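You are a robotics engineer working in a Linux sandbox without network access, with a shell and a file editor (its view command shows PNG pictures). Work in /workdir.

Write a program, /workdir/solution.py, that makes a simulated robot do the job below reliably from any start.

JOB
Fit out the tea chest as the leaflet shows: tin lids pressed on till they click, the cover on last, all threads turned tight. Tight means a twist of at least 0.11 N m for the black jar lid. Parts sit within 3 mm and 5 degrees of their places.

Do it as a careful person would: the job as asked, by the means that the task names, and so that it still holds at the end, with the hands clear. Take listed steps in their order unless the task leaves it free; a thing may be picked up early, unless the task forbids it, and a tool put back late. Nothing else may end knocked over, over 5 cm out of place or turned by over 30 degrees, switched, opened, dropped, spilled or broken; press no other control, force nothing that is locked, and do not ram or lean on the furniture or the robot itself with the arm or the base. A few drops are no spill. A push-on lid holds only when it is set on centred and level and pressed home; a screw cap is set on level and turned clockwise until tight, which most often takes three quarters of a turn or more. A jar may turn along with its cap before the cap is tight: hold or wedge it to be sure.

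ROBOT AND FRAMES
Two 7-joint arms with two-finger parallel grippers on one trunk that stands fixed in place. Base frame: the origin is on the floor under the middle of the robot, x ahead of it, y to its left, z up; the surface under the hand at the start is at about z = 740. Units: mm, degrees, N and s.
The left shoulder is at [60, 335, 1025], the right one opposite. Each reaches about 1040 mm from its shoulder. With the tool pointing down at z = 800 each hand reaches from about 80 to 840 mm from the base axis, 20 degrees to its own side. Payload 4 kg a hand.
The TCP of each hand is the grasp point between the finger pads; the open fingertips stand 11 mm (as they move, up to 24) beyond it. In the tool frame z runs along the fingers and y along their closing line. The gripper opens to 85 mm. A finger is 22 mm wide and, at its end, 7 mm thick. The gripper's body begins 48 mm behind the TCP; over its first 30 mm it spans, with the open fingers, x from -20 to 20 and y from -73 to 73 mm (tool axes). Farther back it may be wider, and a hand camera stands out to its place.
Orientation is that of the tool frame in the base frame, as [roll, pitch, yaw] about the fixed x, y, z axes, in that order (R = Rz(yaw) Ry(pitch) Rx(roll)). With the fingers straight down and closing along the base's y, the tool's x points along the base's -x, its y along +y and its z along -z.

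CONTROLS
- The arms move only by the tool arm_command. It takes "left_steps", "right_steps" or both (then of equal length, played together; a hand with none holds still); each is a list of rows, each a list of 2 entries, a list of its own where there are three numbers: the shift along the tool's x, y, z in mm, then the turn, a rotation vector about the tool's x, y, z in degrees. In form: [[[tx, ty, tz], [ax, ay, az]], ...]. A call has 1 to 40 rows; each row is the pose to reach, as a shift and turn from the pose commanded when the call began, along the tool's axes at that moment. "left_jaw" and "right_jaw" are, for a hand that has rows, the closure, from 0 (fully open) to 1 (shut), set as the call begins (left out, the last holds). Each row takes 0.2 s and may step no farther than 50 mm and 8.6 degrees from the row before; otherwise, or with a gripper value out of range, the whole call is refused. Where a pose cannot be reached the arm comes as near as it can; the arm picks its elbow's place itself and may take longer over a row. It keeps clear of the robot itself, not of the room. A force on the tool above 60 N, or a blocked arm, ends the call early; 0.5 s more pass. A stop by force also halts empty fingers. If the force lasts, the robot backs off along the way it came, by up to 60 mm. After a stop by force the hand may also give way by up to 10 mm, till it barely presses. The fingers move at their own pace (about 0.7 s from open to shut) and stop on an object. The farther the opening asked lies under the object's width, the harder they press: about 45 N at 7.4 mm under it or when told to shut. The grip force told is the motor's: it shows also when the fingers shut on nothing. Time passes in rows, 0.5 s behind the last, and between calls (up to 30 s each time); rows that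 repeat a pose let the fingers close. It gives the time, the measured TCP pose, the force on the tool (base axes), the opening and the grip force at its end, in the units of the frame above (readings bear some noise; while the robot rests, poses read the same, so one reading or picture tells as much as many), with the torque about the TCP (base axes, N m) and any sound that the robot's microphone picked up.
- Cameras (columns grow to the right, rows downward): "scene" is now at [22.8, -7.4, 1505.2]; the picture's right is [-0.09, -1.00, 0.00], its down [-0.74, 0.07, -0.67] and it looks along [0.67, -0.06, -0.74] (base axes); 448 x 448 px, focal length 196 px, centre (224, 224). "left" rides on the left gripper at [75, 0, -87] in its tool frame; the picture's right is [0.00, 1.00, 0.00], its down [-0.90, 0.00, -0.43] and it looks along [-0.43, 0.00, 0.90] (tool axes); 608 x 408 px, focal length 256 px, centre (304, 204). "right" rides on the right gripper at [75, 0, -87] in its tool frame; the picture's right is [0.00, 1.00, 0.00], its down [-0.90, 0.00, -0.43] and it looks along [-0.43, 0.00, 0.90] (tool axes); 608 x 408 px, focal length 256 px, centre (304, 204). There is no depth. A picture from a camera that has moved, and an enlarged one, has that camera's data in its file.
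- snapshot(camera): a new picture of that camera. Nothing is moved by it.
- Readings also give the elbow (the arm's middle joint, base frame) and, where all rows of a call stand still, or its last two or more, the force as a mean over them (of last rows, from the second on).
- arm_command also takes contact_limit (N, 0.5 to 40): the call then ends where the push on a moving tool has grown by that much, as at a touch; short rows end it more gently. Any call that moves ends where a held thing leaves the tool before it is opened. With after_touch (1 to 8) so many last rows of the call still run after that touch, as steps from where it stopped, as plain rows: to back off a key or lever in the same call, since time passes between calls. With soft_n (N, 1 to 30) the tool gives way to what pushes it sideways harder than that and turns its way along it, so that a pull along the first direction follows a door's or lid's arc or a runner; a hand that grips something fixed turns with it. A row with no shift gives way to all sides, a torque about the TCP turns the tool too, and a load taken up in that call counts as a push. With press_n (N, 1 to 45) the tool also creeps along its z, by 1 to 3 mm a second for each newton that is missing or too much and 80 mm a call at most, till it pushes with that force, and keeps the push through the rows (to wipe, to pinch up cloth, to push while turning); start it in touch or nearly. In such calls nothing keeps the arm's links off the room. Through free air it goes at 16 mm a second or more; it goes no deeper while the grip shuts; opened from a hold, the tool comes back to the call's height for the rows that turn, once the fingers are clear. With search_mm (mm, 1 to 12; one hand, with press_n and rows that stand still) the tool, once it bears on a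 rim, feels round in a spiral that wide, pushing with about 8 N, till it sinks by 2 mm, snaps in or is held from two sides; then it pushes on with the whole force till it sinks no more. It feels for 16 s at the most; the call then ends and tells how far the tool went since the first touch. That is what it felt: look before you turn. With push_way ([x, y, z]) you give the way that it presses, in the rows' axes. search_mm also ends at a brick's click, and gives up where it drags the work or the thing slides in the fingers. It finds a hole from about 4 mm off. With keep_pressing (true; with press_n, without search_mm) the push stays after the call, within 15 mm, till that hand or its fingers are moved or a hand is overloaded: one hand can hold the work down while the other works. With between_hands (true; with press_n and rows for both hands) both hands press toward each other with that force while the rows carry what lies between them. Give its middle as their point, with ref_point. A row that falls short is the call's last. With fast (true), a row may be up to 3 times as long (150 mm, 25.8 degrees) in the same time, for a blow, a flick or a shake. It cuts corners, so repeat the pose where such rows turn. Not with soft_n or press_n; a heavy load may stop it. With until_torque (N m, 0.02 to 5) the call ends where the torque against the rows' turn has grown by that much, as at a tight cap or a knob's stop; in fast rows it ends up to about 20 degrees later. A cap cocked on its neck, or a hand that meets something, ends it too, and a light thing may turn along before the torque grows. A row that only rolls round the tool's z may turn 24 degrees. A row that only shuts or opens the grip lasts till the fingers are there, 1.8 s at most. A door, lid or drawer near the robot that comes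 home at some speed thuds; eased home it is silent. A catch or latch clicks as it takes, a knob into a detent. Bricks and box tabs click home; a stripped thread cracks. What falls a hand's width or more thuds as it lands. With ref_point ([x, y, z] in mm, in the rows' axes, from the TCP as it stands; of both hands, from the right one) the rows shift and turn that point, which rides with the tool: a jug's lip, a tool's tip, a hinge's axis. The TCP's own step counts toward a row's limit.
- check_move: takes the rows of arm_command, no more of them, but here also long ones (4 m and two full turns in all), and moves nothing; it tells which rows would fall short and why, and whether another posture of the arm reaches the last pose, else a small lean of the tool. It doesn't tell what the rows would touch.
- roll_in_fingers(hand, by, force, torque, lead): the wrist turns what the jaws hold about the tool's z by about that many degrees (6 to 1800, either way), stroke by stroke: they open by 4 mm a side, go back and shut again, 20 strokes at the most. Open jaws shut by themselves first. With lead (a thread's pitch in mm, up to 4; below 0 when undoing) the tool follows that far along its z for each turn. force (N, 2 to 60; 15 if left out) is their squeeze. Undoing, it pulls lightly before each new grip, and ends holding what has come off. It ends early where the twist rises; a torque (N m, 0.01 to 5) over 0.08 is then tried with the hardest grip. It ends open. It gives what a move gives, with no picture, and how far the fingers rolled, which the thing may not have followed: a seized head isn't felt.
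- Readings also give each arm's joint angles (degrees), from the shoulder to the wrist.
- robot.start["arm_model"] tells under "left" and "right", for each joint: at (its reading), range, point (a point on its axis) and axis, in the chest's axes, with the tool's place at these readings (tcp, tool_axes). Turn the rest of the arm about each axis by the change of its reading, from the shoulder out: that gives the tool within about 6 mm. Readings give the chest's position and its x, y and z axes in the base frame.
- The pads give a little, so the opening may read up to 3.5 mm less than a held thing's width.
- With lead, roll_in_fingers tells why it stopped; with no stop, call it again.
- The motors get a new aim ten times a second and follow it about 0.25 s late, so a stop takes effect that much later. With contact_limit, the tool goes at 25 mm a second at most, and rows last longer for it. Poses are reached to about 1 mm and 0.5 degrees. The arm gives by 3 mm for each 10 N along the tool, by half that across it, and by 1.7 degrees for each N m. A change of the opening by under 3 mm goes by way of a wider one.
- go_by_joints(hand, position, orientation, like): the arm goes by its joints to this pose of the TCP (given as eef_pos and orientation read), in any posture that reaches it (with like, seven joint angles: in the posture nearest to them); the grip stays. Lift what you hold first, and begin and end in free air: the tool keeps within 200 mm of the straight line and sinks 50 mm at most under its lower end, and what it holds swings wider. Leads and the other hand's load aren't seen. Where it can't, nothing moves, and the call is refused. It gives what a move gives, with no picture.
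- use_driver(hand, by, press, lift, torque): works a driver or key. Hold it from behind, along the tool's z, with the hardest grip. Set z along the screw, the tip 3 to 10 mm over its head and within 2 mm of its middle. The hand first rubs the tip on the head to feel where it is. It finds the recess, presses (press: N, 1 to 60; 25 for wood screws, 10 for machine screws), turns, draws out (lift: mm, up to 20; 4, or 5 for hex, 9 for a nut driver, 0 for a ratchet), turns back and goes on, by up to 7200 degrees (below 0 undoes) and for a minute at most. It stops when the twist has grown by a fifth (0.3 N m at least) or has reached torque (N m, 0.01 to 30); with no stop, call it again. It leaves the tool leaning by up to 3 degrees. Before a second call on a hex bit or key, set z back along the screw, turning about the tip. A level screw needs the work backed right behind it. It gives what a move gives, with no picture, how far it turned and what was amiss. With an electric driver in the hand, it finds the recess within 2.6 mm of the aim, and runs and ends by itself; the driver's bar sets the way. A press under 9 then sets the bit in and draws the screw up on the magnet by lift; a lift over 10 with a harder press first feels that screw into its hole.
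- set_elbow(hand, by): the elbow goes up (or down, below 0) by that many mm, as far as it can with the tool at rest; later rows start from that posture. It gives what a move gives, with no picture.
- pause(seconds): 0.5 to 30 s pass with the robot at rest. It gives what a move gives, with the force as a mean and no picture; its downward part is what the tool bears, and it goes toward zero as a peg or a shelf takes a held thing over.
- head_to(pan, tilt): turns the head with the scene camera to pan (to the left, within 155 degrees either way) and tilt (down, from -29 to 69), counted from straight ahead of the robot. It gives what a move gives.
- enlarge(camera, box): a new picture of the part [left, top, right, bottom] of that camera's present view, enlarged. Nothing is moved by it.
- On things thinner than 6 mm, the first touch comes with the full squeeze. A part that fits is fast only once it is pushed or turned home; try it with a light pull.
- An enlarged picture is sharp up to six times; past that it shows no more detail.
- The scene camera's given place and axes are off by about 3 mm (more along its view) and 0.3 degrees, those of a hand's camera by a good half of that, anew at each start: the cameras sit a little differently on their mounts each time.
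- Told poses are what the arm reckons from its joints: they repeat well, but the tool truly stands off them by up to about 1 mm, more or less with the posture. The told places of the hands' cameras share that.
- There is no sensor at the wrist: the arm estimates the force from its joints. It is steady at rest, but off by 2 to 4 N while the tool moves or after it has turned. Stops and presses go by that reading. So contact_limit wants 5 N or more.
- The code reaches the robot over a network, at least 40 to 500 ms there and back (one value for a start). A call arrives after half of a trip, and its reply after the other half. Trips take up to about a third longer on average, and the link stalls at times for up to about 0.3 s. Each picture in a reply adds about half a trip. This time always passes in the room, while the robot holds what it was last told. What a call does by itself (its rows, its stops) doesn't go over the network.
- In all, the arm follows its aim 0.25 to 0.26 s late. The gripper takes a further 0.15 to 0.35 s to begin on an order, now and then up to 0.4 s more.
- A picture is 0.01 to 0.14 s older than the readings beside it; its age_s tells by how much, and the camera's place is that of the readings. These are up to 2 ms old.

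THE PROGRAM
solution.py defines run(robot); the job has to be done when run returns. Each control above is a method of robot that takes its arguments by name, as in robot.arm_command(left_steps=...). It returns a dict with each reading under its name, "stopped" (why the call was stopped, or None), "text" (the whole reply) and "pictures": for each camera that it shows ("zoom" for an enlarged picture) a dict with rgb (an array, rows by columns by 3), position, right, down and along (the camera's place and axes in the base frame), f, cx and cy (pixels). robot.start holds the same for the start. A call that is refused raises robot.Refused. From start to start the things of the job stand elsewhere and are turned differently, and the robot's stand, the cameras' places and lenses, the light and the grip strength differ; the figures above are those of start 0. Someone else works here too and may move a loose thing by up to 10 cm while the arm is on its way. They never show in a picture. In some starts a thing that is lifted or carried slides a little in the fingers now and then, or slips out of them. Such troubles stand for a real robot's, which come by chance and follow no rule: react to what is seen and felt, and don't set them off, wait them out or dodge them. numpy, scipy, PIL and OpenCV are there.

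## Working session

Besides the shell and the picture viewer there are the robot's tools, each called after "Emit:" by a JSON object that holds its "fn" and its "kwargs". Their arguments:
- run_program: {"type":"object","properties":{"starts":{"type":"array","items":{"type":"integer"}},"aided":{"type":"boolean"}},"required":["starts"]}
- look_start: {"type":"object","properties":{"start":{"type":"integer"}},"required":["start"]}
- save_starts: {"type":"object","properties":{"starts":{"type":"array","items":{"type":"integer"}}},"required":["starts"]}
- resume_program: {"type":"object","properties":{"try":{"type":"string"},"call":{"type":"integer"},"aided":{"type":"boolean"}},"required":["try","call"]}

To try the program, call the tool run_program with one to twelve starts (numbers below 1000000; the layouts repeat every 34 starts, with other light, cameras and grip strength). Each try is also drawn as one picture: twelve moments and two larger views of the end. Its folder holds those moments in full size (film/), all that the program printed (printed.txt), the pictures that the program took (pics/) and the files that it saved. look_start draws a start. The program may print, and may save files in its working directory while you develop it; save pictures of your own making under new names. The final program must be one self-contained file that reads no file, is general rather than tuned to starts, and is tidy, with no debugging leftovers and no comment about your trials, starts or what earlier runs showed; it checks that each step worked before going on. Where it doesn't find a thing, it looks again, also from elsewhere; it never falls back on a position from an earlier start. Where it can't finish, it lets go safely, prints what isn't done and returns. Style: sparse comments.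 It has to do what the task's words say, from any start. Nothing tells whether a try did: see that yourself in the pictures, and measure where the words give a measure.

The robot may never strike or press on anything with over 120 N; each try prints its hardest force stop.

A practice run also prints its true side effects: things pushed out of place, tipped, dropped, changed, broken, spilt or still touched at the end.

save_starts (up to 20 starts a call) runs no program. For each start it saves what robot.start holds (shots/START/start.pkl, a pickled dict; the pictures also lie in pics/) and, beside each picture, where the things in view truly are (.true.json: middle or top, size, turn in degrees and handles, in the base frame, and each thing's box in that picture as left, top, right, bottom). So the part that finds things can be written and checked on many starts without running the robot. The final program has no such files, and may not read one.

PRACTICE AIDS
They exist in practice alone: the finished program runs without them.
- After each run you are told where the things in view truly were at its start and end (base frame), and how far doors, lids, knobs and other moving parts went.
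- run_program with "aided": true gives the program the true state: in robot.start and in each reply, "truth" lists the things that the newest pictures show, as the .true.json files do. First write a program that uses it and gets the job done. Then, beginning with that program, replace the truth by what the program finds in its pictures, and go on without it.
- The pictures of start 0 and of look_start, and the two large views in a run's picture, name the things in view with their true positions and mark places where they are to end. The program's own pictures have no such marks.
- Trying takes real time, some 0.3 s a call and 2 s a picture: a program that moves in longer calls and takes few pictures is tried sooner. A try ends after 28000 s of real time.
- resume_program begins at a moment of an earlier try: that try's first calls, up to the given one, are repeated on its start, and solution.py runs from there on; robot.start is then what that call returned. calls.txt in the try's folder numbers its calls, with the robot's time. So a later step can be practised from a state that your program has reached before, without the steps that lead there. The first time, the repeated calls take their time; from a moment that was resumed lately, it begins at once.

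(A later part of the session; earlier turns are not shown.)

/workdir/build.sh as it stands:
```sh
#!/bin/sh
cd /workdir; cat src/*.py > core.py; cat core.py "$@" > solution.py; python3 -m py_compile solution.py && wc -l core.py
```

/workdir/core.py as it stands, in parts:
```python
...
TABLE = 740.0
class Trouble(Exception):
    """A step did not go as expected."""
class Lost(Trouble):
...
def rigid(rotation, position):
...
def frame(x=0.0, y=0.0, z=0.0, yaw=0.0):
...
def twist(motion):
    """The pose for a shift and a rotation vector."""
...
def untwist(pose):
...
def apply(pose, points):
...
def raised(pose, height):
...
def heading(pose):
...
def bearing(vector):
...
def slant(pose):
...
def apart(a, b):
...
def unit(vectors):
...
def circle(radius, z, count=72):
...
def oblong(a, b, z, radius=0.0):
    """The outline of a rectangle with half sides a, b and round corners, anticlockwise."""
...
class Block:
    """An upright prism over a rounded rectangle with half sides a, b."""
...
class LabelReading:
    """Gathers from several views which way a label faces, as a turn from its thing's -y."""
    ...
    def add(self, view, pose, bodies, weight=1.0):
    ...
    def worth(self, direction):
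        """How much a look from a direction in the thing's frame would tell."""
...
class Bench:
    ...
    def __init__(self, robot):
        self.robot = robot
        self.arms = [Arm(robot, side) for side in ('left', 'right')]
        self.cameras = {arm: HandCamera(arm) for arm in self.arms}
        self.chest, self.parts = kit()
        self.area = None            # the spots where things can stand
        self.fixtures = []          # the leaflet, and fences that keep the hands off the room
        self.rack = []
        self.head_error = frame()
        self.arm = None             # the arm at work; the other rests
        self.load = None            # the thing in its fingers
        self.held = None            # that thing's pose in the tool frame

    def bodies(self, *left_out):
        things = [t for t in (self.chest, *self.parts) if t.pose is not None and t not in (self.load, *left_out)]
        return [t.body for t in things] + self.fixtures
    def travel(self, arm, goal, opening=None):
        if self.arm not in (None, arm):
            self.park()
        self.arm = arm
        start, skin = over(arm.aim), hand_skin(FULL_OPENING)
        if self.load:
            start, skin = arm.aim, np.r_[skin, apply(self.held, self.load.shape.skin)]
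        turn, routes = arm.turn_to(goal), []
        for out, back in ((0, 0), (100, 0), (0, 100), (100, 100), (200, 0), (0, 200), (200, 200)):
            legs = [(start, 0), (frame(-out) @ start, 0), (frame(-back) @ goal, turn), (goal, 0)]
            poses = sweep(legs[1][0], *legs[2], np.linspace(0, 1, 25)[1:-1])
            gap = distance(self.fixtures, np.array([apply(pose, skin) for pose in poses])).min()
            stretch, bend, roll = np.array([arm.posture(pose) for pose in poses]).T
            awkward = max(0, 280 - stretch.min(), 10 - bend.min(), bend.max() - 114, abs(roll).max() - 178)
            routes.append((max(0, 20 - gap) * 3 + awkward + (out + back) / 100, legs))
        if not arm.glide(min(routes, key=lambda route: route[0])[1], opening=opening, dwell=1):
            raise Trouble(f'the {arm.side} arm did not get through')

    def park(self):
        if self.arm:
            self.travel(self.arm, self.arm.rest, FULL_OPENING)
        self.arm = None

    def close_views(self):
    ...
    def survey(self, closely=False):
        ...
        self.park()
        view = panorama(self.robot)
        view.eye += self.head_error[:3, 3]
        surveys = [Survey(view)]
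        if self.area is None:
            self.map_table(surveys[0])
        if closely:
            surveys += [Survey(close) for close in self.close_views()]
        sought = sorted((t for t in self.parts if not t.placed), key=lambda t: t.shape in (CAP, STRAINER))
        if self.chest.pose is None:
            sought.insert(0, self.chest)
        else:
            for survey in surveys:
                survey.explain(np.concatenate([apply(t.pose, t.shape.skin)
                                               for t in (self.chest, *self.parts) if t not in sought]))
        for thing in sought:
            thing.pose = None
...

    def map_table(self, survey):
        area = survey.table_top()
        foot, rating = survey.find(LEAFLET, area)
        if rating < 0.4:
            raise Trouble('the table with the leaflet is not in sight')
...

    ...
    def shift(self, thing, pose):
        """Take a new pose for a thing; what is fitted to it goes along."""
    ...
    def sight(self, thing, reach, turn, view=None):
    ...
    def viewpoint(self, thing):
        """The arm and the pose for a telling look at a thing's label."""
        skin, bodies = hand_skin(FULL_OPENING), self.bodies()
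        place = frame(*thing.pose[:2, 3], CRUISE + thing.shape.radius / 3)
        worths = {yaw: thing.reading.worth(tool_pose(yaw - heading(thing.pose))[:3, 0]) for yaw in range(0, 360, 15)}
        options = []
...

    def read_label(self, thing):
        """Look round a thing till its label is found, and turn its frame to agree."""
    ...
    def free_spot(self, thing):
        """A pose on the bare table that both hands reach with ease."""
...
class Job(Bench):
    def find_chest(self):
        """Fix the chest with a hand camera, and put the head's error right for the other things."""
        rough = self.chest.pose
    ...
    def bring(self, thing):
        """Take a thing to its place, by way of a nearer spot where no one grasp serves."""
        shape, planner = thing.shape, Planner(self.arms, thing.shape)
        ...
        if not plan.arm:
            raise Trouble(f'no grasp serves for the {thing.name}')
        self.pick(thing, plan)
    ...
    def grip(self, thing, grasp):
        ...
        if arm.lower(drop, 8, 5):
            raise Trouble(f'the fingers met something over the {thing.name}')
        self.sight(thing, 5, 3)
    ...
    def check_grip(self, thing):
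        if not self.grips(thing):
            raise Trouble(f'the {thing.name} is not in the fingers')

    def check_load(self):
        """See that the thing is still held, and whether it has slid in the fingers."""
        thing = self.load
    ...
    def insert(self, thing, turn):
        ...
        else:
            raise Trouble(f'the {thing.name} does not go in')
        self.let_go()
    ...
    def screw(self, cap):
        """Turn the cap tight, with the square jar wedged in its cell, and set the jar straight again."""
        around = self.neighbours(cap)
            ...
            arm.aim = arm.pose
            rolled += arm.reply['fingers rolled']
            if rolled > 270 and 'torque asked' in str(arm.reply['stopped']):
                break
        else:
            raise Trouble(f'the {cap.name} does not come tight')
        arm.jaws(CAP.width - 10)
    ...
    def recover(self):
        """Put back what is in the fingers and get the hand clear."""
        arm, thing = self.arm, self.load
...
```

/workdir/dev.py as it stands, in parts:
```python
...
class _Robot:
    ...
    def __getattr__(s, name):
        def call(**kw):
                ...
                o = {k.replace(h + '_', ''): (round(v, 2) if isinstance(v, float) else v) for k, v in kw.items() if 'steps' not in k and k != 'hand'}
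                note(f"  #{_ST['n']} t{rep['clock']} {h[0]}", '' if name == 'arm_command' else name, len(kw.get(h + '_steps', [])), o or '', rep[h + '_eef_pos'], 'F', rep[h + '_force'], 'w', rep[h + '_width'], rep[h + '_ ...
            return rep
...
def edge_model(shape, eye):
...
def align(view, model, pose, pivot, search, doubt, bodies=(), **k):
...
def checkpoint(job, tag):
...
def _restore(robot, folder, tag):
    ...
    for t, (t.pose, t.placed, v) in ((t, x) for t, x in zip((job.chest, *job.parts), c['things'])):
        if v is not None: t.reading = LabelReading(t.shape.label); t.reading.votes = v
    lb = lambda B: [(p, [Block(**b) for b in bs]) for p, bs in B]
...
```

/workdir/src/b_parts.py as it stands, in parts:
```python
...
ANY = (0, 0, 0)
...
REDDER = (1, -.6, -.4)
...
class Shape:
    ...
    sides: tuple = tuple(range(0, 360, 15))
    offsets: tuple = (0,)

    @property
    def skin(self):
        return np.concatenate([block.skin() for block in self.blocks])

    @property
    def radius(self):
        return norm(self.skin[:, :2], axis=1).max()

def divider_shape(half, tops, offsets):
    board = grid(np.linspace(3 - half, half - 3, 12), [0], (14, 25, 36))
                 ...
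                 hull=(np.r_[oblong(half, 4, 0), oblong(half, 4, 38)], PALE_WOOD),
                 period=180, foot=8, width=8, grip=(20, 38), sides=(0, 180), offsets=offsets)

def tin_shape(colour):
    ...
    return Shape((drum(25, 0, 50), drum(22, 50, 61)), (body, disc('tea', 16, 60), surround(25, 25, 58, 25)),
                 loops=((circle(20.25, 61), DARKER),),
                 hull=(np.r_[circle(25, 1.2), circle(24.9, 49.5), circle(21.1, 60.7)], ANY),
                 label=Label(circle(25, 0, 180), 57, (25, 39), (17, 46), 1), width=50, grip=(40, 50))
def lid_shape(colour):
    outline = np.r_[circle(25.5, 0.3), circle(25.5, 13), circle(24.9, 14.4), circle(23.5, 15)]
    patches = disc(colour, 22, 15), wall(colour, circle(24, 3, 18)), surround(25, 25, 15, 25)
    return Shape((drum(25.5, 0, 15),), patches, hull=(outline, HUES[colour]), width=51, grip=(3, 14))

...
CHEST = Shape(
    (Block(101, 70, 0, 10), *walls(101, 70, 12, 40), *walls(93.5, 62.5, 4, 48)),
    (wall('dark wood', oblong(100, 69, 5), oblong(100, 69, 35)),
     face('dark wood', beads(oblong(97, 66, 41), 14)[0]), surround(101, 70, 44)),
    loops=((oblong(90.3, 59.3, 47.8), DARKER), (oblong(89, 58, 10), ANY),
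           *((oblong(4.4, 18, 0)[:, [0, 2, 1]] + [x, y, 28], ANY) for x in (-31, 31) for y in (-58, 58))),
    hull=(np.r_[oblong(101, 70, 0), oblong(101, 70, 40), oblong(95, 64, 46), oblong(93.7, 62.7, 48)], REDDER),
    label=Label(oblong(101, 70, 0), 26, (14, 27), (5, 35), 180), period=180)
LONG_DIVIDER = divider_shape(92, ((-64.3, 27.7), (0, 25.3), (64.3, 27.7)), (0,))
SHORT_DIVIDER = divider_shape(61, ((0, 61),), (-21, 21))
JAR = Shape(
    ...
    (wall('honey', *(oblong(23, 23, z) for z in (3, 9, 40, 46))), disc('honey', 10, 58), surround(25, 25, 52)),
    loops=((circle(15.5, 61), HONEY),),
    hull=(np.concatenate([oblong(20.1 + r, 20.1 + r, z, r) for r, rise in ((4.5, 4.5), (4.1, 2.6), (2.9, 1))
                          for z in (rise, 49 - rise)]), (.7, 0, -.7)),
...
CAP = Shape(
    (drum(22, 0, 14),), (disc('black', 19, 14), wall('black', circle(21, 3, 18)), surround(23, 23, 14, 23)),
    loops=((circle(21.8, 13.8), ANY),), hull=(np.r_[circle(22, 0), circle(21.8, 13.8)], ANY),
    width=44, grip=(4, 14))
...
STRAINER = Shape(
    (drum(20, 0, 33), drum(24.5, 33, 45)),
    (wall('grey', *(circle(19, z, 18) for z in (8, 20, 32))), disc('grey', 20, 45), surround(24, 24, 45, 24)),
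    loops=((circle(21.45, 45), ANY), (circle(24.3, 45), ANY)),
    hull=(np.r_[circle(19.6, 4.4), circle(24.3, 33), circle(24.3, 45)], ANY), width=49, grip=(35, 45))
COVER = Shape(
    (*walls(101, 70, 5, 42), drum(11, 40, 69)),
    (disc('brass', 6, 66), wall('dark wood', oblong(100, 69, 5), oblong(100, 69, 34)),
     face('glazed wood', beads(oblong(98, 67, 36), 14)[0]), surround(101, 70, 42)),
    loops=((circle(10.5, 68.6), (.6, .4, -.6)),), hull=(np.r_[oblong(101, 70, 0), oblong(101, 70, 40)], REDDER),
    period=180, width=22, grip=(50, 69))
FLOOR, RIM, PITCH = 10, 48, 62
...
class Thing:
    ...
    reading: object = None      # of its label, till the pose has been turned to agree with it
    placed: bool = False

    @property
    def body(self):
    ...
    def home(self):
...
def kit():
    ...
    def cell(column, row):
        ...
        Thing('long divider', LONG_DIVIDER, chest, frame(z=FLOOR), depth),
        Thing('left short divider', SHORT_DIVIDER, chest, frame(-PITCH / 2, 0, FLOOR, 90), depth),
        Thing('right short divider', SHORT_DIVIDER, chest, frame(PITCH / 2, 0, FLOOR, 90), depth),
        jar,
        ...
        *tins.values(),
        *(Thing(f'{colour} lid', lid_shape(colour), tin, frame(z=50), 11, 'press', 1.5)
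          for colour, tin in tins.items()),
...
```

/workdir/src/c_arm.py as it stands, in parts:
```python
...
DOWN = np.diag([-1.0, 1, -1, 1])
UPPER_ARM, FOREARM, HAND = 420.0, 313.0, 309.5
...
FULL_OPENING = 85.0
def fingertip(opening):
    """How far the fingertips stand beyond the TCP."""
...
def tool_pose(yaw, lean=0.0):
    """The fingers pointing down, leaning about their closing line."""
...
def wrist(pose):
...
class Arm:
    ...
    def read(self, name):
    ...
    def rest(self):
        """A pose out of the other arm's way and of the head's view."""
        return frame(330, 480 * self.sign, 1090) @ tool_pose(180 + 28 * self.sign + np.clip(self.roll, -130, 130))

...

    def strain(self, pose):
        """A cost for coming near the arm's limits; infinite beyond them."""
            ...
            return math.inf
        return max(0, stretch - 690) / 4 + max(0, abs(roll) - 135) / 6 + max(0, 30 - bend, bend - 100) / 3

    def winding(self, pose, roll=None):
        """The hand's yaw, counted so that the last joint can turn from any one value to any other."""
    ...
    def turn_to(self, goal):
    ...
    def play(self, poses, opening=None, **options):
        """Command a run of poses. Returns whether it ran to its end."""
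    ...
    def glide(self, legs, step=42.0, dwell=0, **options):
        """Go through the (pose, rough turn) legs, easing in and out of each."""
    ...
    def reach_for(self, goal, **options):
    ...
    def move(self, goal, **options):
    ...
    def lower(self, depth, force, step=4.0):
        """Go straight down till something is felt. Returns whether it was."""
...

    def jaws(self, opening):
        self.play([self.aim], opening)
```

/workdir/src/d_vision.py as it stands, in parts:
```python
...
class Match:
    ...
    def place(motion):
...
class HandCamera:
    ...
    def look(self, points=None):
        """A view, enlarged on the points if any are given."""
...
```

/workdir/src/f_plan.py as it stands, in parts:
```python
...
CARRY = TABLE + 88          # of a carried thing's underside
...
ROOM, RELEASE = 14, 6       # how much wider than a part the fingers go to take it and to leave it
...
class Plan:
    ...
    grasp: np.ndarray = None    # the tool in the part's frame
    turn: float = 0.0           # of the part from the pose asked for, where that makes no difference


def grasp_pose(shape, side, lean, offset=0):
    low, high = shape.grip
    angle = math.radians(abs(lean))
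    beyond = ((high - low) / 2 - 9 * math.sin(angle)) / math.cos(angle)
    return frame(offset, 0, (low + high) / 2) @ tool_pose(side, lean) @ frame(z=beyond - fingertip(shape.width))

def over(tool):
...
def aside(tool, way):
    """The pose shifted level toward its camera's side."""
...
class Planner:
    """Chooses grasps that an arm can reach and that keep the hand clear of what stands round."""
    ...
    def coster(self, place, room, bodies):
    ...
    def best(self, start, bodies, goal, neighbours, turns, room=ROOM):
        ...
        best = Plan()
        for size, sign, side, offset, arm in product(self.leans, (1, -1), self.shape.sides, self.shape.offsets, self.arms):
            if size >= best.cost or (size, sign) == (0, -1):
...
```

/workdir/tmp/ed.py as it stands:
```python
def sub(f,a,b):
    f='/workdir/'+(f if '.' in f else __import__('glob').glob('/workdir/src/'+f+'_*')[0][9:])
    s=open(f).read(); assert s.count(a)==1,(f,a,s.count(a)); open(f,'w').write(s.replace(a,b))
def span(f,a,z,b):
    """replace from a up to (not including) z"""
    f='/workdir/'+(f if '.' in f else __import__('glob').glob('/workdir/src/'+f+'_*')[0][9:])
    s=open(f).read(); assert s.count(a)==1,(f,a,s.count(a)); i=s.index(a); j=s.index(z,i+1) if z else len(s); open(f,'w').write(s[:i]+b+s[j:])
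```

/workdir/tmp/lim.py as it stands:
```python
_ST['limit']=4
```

```bash
cd /workdir && cat > src/h_job.py <<'EOF'
# ---------------------------------------------------------------- the job

ATTEMPTS = 8


def note(*words):
    pass


class Job(Bench):
    def find_chest(self):
        """Fix the chest with a hand camera, and put the head's error right for the other things."""
        rough = self.chest.pose
        self.read_label(self.chest)
        self.head_error = frame(*(self.chest.pose - rough)[:2, 3])
        for thing in self.parts:
            if thing.pose is not None:
                thing.pose = self.head_error @ thing.pose

    def neighbours(self, thing):
        beside = [t for t in self.parts if t.placed and t not in (thing, thing.base) and not t.shape.foot]
        return [t.body for t in beside] + self.fixtures

    def bring(self, thing):
        """Take a thing to its place, by way of a nearer spot where no one grasp serves."""
        shape, planner = thing.shape, Planner(self.arms, thing.shape)
        turns = [0] if shape.label else range(0, 360, shape.period or 15)
        if thing.reading:
            self.read_label(thing)
        plan = planner.best(thing.pose, self.bodies(thing), thing.home, self.neighbours(thing), turns)
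        if plan.cost > 45 and not shape.foot:
            spot = self.free_spot(thing)
            detour = planner.best(thing.pose, self.bodies(thing), spot, self.bodies(thing), range(0, 360, 30))
            if detour.cost + 25 < plan.cost:
                note('DETOUR', thing.name, round(plan.cost, 1), round(detour.cost, 1), spot[:2, 3])
                self.pick(thing, detour)
                self.set_down(detour.goal @ inv(self.held))
                thing.pose = detour.goal
                plan = planner.best(thing.pose, self.bodies(thing), thing.home, self.neighbours(thing), turns)
        self.pick(thing, plan)
        self.insert(thing, inv(thing.home) @ plan.goal)

    def grip(self, thing, plan):
        arm, shape = plan.arm, thing.shape
        if not arm:
            raise Trouble(f'no grasp serves for the {thing.name}')
        note('PLAN', thing.name, round(plan.cost, 1), arm.side, round(slant(plan.grasp)))
        self.travel(arm, over(thing.pose @ plan.grasp), shape.width + plan.room)
        self.sight(thing, 16, 12 if shape is COVER else 5)
        tool = thing.pose @ plan.grasp
        drop = max(25, TABLE + 95 - tool[2, 3])
        arm.move(raised(tool, drop))
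        if arm.lower(drop, 8, 5):
            raise Trouble(f'the fingers met something over the {thing.name}')
        self.sight(thing, 5, 3)
        if norm((thing.pose @ plan.grasp - arm.pose)[:3, 3]) > 1.2:
            arm.move(thing.pose @ plan.grasp)
        arm.jaws(shape.width - 10)
        self.check_grip(thing)

    def pick(self, thing, plan):
        self.grip(thing, plan)
        view = self.look(thing.shape, thing.pose)
        self.sight(thing, 3, 2, view)
        self.load, self.held, self.origin = thing, inv(view.tool) @ thing.pose, view.tool
        if thing.shape.foot:
            self.rack.append((thing.pose, [Block(60, 25, -thing.shape.foot, 8)]))
        self.lift()
        self.check_load()

    def lift(self):
        self.arm.move(raised(self.arm.aim, CARRY - (self.arm.aim @ self.held)[2, 3]), step=15)

    def grips(self, thing):
        return -8 < self.arm.opening - thing.shape.width < 3 and self.arm.read('finger_force') > 5

    def check_grip(self, thing):
        if not self.grips(thing):
            raise Trouble(f'the {thing.name} is not in the fingers')

    def check_load(self):
        """See that the thing is still held, and whether it has slid in the fingers."""
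        thing = self.load
        self.check_grip(thing)
        view = self.look(thing.shape, self.arm.pose @ self.held)
        pose = view.tool @ self.held
        pivot = frame(*apply(view.tool, [0, 0, 16]), heading(view.tool @ DOWN))
        search, doubt = np.array([[6, 0, 6, 0, 6, 0], [3, .3, 2, .2, 4, bool(thing.shape.period)]])
        found = Match(pose)
        for pitch in (0, 12, -12, 24, -24):
            if found.share < 0.8:
                start = pivot @ twist([0, 0, 0, 0, pitch, 0]) @ inv(pivot) @ pose
                other = align(view, lambda eye: edge_model(thing.shape, eye), start, pivot, search, doubt, self.bodies())
                found = other if other.share > found.share + 0.08 else found
        if not found:
            raise Trouble(f'the {thing.name} sits askew in the fingers')
        slide = untwist(inv(pivot) @ found.pose @ inv(pose) @ pivot)
        if (abs(slide) > [1, 1, 1.5, 2, 2, 2]).any():
            note('SLID', thing.name, slide.round(1))
            self.held = inv(view.tool) @ found.pose

    def let_go(self, thing):
        self.load = None
        self.arm.jaws(thing.shape.width + RELEASE)
        self.withdraw()

    def withdraw(self):
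        self.arm.move(raised(self.arm.aim, 30), step=12)
        self.arm.move(raised(self.arm.aim, 35), opening=FULL_OPENING, dwell=2)

    def set_down(self, tool):
        """Lower the load till it stands, which is about where the tool has the given pose."""
        self.travel(self.arm, raised(tool, CARRY - TABLE))
        self.arm.move(raised(tool, 70))
        self.arm.lower(78, 7)
        self.let_go(self.load)

    def line_up(self, thing, turn):
        """Bring the load just over its seat, by sight."""
        arm, base = self.arm, thing.base
        seated = thing.home @ turn @ inv(self.held)
        if Planner(self.arms, thing.shape).coster(thing.home, 0, self.neighbours(thing))(arm, seated) == math.inf:
            raise Trouble(f'the {thing.name} has slid too far')
        self.travel(arm, aside(raised(seated, CARRY - thing.home[2, 3]), 0 if base is self.chest else -38))
        self.check_load()
        self.sight(self.chest, 10, 4, self.look())
        if base is self.chest:
            arm.move(raised(thing.home @ turn, thing.entry + 10) @ inv(self.held), step=15, dwell=1)
            self.sight(base, 1.5, 1, self.look())
        else:
            self.sight(base, 4, 4)

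    def insert(self, thing, turn):
        arm = self.arm
        for nudge in ((0, 0), (0, 0), (0.8, 0.8), (-0.8, -0.8)):
            self.line_up(thing, turn)
            start = raised(thing.home @ frame(*nudge) @ turn, thing.entry + 4)
            arm.glide([(raised(start, up) @ inv(self.held), 0) for up in (6, 0)], step=15, dwell=1)
            arm.sounds = ''
            if not arm.lower(thing.entry + 10 - thing.play, 8, 3) and not arm.heard_snap:
                self.check_load()
            self.check_grip(thing)
            reached = arm.pose @ self.held
            note('LOWERED', thing.name, np.round(untwist(inv(thing.home @ turn) @ reached), 1))
            if (reached - thing.home)[2, 3] < thing.play + 2.5:
                break
            self.lift()
            self.check_load()
        else:
            raise Trouble(f'the {thing.name} does not go in')
        thing.pose, thing.placed = frame(*reached[:2, 3], thing.home[2, 3], heading(reached)), True
        if arm.heard_snap:
            self.centre(thing)
        self.let_go(thing)
        thing.fast = not thing.fixing or arm.heard_snap

    def centre(self, lid):
        """Slide a tin or jar, held by its lid, to the middle of its cell."""
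        change = frame(*(lid.base.home - lid.pose)[:2, 3])
        self.arm.move(change @ self.arm.aim)
        self.shift(lid.base, frame(*lid.base.home[:3, 3], heading(lid.base.pose)))

    def press(self, thing):
        """Press on a lid till it snaps, or on a divider till it is flush."""
        arm, top = self.arm, thing.shape.skin[:, 2].max()
        opening = min(20, thing.shape.width - 8)
        tool = rigid(arm.aim[:3, :3], apply(thing.home, [0, 0, top])) @ frame(z=-fingertip(opening))
        tool = raised(tool, 11 * math.sin(math.radians(slant(tool))))
        arm.sounds = ''
        arm.move(raised(tool, 40), opening=opening, dwell=3)
        for force in (8, 20, 35):
            arm.move(raised(tool, thing.play + 8), step=12)
            arm.lower(thing.play + 14 + force / 3, force, 3)
            note('PRESSED', thing.name, round((arm.pose - tool)[2, 3], 1))
            thing.fast = arm.heard_snap if thing.fixing == 'snap' else (arm.pose - tool)[2, 3] < 2
            if thing.fast:
                break
        self.withdraw()
        if not thing.fast:
            raise Trouble(f'the {thing.name} does not go home')

    def screw(self, cap):
        """Turn the cap tight, with the square jar wedged in its cell, and set the jar straight again."""
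        around = self.neighbours(cap)
        self.grip(cap, Planner(self.arms, CAP, leans=[0]).best(cap.pose, around, cap.pose, around, [-90], 8))
        checkpoint(self, 'screw')
        arm, rolled = self.arm, 0
        for _ in range(3):
            arm.reply = self.robot.roll_in_fingers(hand=arm.side, by=540, torque=0.16, lead=3)
            arm.aim = arm.pose
            rolled += arm.reply['fingers rolled']
            cap.fast = rolled > 270 and 'torque asked' in str(arm.reply['stopped'])
            if cap.fast:
                break
        else:
            raise Trouble(f'the {cap.name} does not come tight')
        arm.jaws(CAP.width - 10)
        for turn in (4, -7):
            arm.play([arm.aim @ frame(yaw=turn * share) for share in np.linspace(0.2, 1, 5)])
            note('TORQUE', arm.read('torque'))
        cap.pose = frame(*arm.pose[:2, 3], cap.home[2, 3])
        self.centre(cap)
        self.let_go(cap)

    def confirm(self, thing):
        """See that a thing sits in its place."""
        if thing.shape is not COVER:
            self.sight(self.chest, 8, 8 if thing.shape is CAP else 3)
        if thing.fixing == 'snap' and thing.fast:
            thing.pose = thing.home
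        else:
            self.sight(thing, 4, 3)
        note('RESULT', thing.name, np.round(untwist(inv(thing.home) @ thing.pose), 1))

    def recover(self):
        """Put back what is in the fingers and get the hand clear."""
        arm, thing = self.arm, self.load
        if thing and self.grips(thing):
            self.lift()
            self.set_down(self.origin)
        elif arm:
            self.load = None
            arm.jaws(arm.opening + 10)
            arm.reach_for(over(arm.aim), step=15)

    def locate(self, thing, closely):
        """Find a thing on the table or, failing that, in its place."""
        self.survey(closely)
        if self.chest.reading:
            self.find_chest()
        if thing.pose is None or thing.placed:
            thing.pose, thing.placed = thing.home, True
            self.travel(*self.viewpoint(thing), FULL_OPENING)
            self.confirm(thing)

    def fit(self, thing):
        for attempt in range(ATTEMPTS):
            try:
                if attempt:
                    self.recover()
                if attempt or thing.pose is None:
                    self.locate(thing, closely=attempt > 1 and thing.pose is None)
                if not thing.placed:
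                    self.bring(thing)
                if thing.fixing == 'screw' and not thing.fast:
                    thing.pose[2, 3] = thing.home[2, 3] + thing.play
                    self.screw(thing)
                elif thing.fixing and not thing.fast:
                    self.press(thing)
                return self.confirm(thing)
            except Lost as lost:
                last = lost
                if lost.thing is thing:
                    thing.pose, thing.placed, thing.fast = None, False, False
                self.chest_moved = lost.thing is self.chest
            except (Trouble, self.robot.Refused) as trouble:
                last = trouble
        raise Trouble(last)

    def run(self):
        for self.arm in self.arms:
            self.park()
        self.steps()

    def steps(self):
        for thing in self.parts:
            if not thing.placed:
                checkpoint(self, thing.name)
                self.fit(thing)
        self.park()


def run(robot):
    Job(robot).run()
EOF
cat > tmp/e.py <<'EOF'
from ed import *
# sizes
sub('b',"np.r_[circle(25.5, 0.3), circle(25.5, 13), circle(24.9, 14.4), circle(23.5, 15)]","np.r_[circle(25.15, 0.3), circle(25.15, 13), circle(24.55, 14.4), circle(23.2, 15)]")
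sub('b',"width=51,","width=50.5,")
sub('b',"circle(20.25, 61)","circle(20.1, 61)")
sub('b',"circle(25, 1.2), circle(24.9, 49.5), circle(21.1, 60.7)","circle(24.85, 1.2), circle(24.8, 49.5), circle(21, 60.7)")
sub('b',"circle(15.5, 61)","circle(15.4, 61)")
sub('b',"oblong(20.1 + r, 20.1 + r","oblong(20 + r, 20 + r")
sub('b',"loops=((circle(21.8, 13.8), ANY),), hull=(np.r_[circle(22, 0), circle(21.8, 13.8)], ANY)","loops=((circle(21.55, 13.8), ANY),), hull=(np.r_[circle(21.6, 0), circle(21.5, 13.8)], ANY)")
sub('b',"oblong(90.3, 59.3, 47.8)","oblong(90, 59, 48)")
sub('b',"hull=(np.r_[oblong(101, 70, 0), oblong(101, 70, 40), oblong(95, 64, 46), oblong(93.7, 62.7, 48)], REDDER)","hull=(np.concatenate([oblong(b + 31, b, z) for b, z in ((69.6, 0), (69.6, 40), (63.6, 46), (62.3, 48))]), REDDER)")
# dividers by their middle
sub('b',"def divider_shape(half, tops, offsets)","def divider_shape(half, tops)")
sub('b',", offsets=offsets","")
sub('b',"    offsets: tuple = (0,)\n","")
sub('b',"(64.3, 27.7)), (0,))","(64.3, 27.7)))")
sub('b',"((0, 61),), (-21, 21))","((0, 61),))")
sub('b',"frame(-PITCH / 2, 0, FLOOR, 90), depth)","frame(-PITCH / 2, 0, FLOOR, 90), depth, 'push', 18)")
sub('b',"frame(PITCH / 2, 0, FLOOR, 90), depth)","frame(PITCH / 2, 0, FLOOR, 90), depth, 'push', 18)")
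sub('b',"11, 'press', 1.5)","11, 'snap', 1.5)")
sub('b',"    placed: bool = False\n","    placed: bool = False\n    fast: bool = False\n")
# planner
span('f',"    turn: float = 0.0 ","\n\ndef grasp_pose","    goal: np.ndarray = None     # where the part is to be left\n    room: float = ROOM\n")
sub('f',"def grasp_pose(shape, side, lean, offset=0)","def grasp_pose(shape, side, lean)")
sub('f',"frame(offset, 0, (low + high) / 2)","frame(z=(low + high) / 2)")
span('f',"        for size, sign, side, offset","",'''        goals = [frame(*goal[:3, 3], turn) @ rigid(goal[:3, :3], 0) for turn in turns]
        for size, sign, side, arm in product(self.leans, (1, -1), self.shape.sides, self.arms):
            if size >= best.cost or (size, sign) == (0, -1):
                continue
            grasp = grasp_pose(self.shape, side, sign * size)
            first = start @ grasp
            outlay = size + taking(arm, first) + abs(arm.turn_to(first)) / 60 + min(4, apart(arm.aim, start) / 100)
            for end in goals if outlay < best.cost else ():
                cost = outlay + abs(arm.winding(end @ grasp) - arm.winding(first)) / 60
                if cost < best.cost:
                    cost += leaving(arm, end @ grasp)
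                if cost < best.cost:
                    best = Plan(cost, arm, grasp, end, room)
        return best


''')
# arm
sub('c',"return frame(330, 480 * self.sign, 1090) @ tool_pose(180 + 28 * self.sign","return frame(480, 530 * self.sign, 1080) @ tool_pose(180 + 25 * self.sign")
sub('c','''    def strain(self, pose):''','''    def swing(self, pose):
        """How far the upper arm leans out. Where it stands straight up, the shoulder may turn over."""
        line = wrist(pose) - self.shoulder
        cos = (UPPER_ARM ** 2 + line @ line - FOREARM ** 2) / (2 * UPPER_ARM * norm(line))
        return math.degrees(math.acos(unit(line)[2]) - math.acos(min(1.0, cos)))

    def strain(self, pose):''')
sub('c',"""        return max(0, stretch - 690) / 4 + max(0, abs(roll) - 135) / 6 + max(0, 30 - bend, bend - 100) / 3""",
"""        return (max(0, stretch - 690) / 4 + max(0, abs(roll) - 135) / 6 + max(0, 30 - bend, bend - 100) / 3
                + max(0, 15 - self.swing(pose)))""")
sub('c','''    @property
    def roll(self):''','''    @property
    def heard_snap(self):
        return self.sounds.rfind('snap') > self.sounds.rfind('pop')

    @property
    def roll(self):''')
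sub('c','''    def jaws(self, opening):
        self.play([self.aim], opening)
''','''    def jaws(self, opening):
        self.play([self.aim], opening)

    def unwind(self):
        """Bring the elbow back up, if it has wandered off."""
        joints = self.read('joint angles')
        if joints[1] < 5 or abs(joints[2]) > 50:
            like = [-bearing(wrist(self.pose) - self.shoulder), 25, 0, 75, 0, 80, joints[6]]
            self.reply = self.robot.go_by_joints(hand=self.side, position=self.read('eef_pos').tolist(),
                                                 orientation=self.read('orientation').tolist(), like=like)
            self.aim = self.pose
''')
# bench
sub('g',"""abs(roll).max() - 178)
""","""abs(roll).max() - 178,
                          12 - min(map(arm.swing, poses)))
""")
sub('g',"""self.arm.rest, FULL_OPENING)
""","""self.arm.rest, FULL_OPENING)
            self.arm.unwind()
""")
sub('g',"""        self.held = None            # that thing's pose in the tool frame
""","""        self.held = None            # that thing's pose in the tool frame
        self.origin = None          # the tool's pose where it was taken
        self.chest_moved = False
""")
span('g',"        sought = sorted(","    def map_table",'''
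        def find(shape, least):
            pose, rating = max((survey.find(shape, self.area) for survey in surveys), key=lambda found: found[1])
            if rating > least:
                note('FOUND', pose[:2, 3].round(), round(heading(pose)), round(rating, 2))
                return pose

        def explain(*things):
            for survey in surveys:
                survey.explain(np.concatenate([apply(t.pose, t.shape.skin) for t in things]))

        loose = sorted((t for t in self.parts if not t.placed), key=lambda t: t.shape in (CAP, STRAINER))
        fresh = loose + [self.chest] * (self.chest.pose is None)
        if self.chest.pose is None or self.chest_moved:
            pose = find(CHEST, 0.36)
            if pose is None:
                raise Lost(self.chest)
            if self.chest.pose is None:
                self.chest.pose = pose
            self.shift(self.chest, pose @ frame(yaw=180 * (pose[:3, 0] @ self.chest.pose[:3, 0] < 0)))
            self.chest_moved = False
        explain(self.chest, *(t for t in self.parts if t.placed))
        for thing in loose:
            thing.pose = None
        for least, thing in product((0.7, 0.36), loose):
            if thing.pose is None:
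                thing.pose = find(thing.shape, least)
                if thing.pose is not None:
                    explain(thing)
        for thing in fresh:
            if thing.shape.label and thing.pose is not None:
                thing.reading = LabelReading(thing.shape.label)
                thing.reading.add(view, thing.pose, self.bodies(thing), 0.25)

''')
sub('g',"""        worths = {yaw: thing.reading.worth(tool_pose(yaw - heading(thing.pose))[:3, 0]) for yaw in range(0, 360, 15)}""",
"""        worths = {yaw: thing.reading.worth(tool_pose(yaw - heading(thing.pose))[:3, 0]) if thing.reading else 0
                  for yaw in range(0, 360, 15)}""")
sub('g','"""The arm and the pose for a telling look at a thing\'s label."""','"""The arm and the pose for a look at a thing, and at its label if that is still sought."""')
sub('dev.py',"        if v is not None: t.reading","        t.fast = t.placed\n        if v is not None: t.reading")
EOF
cd tmp && python3 e.py && cd .. && ./build.sh dev.py tmp/lim.py
```

```text
1442 core.py
```

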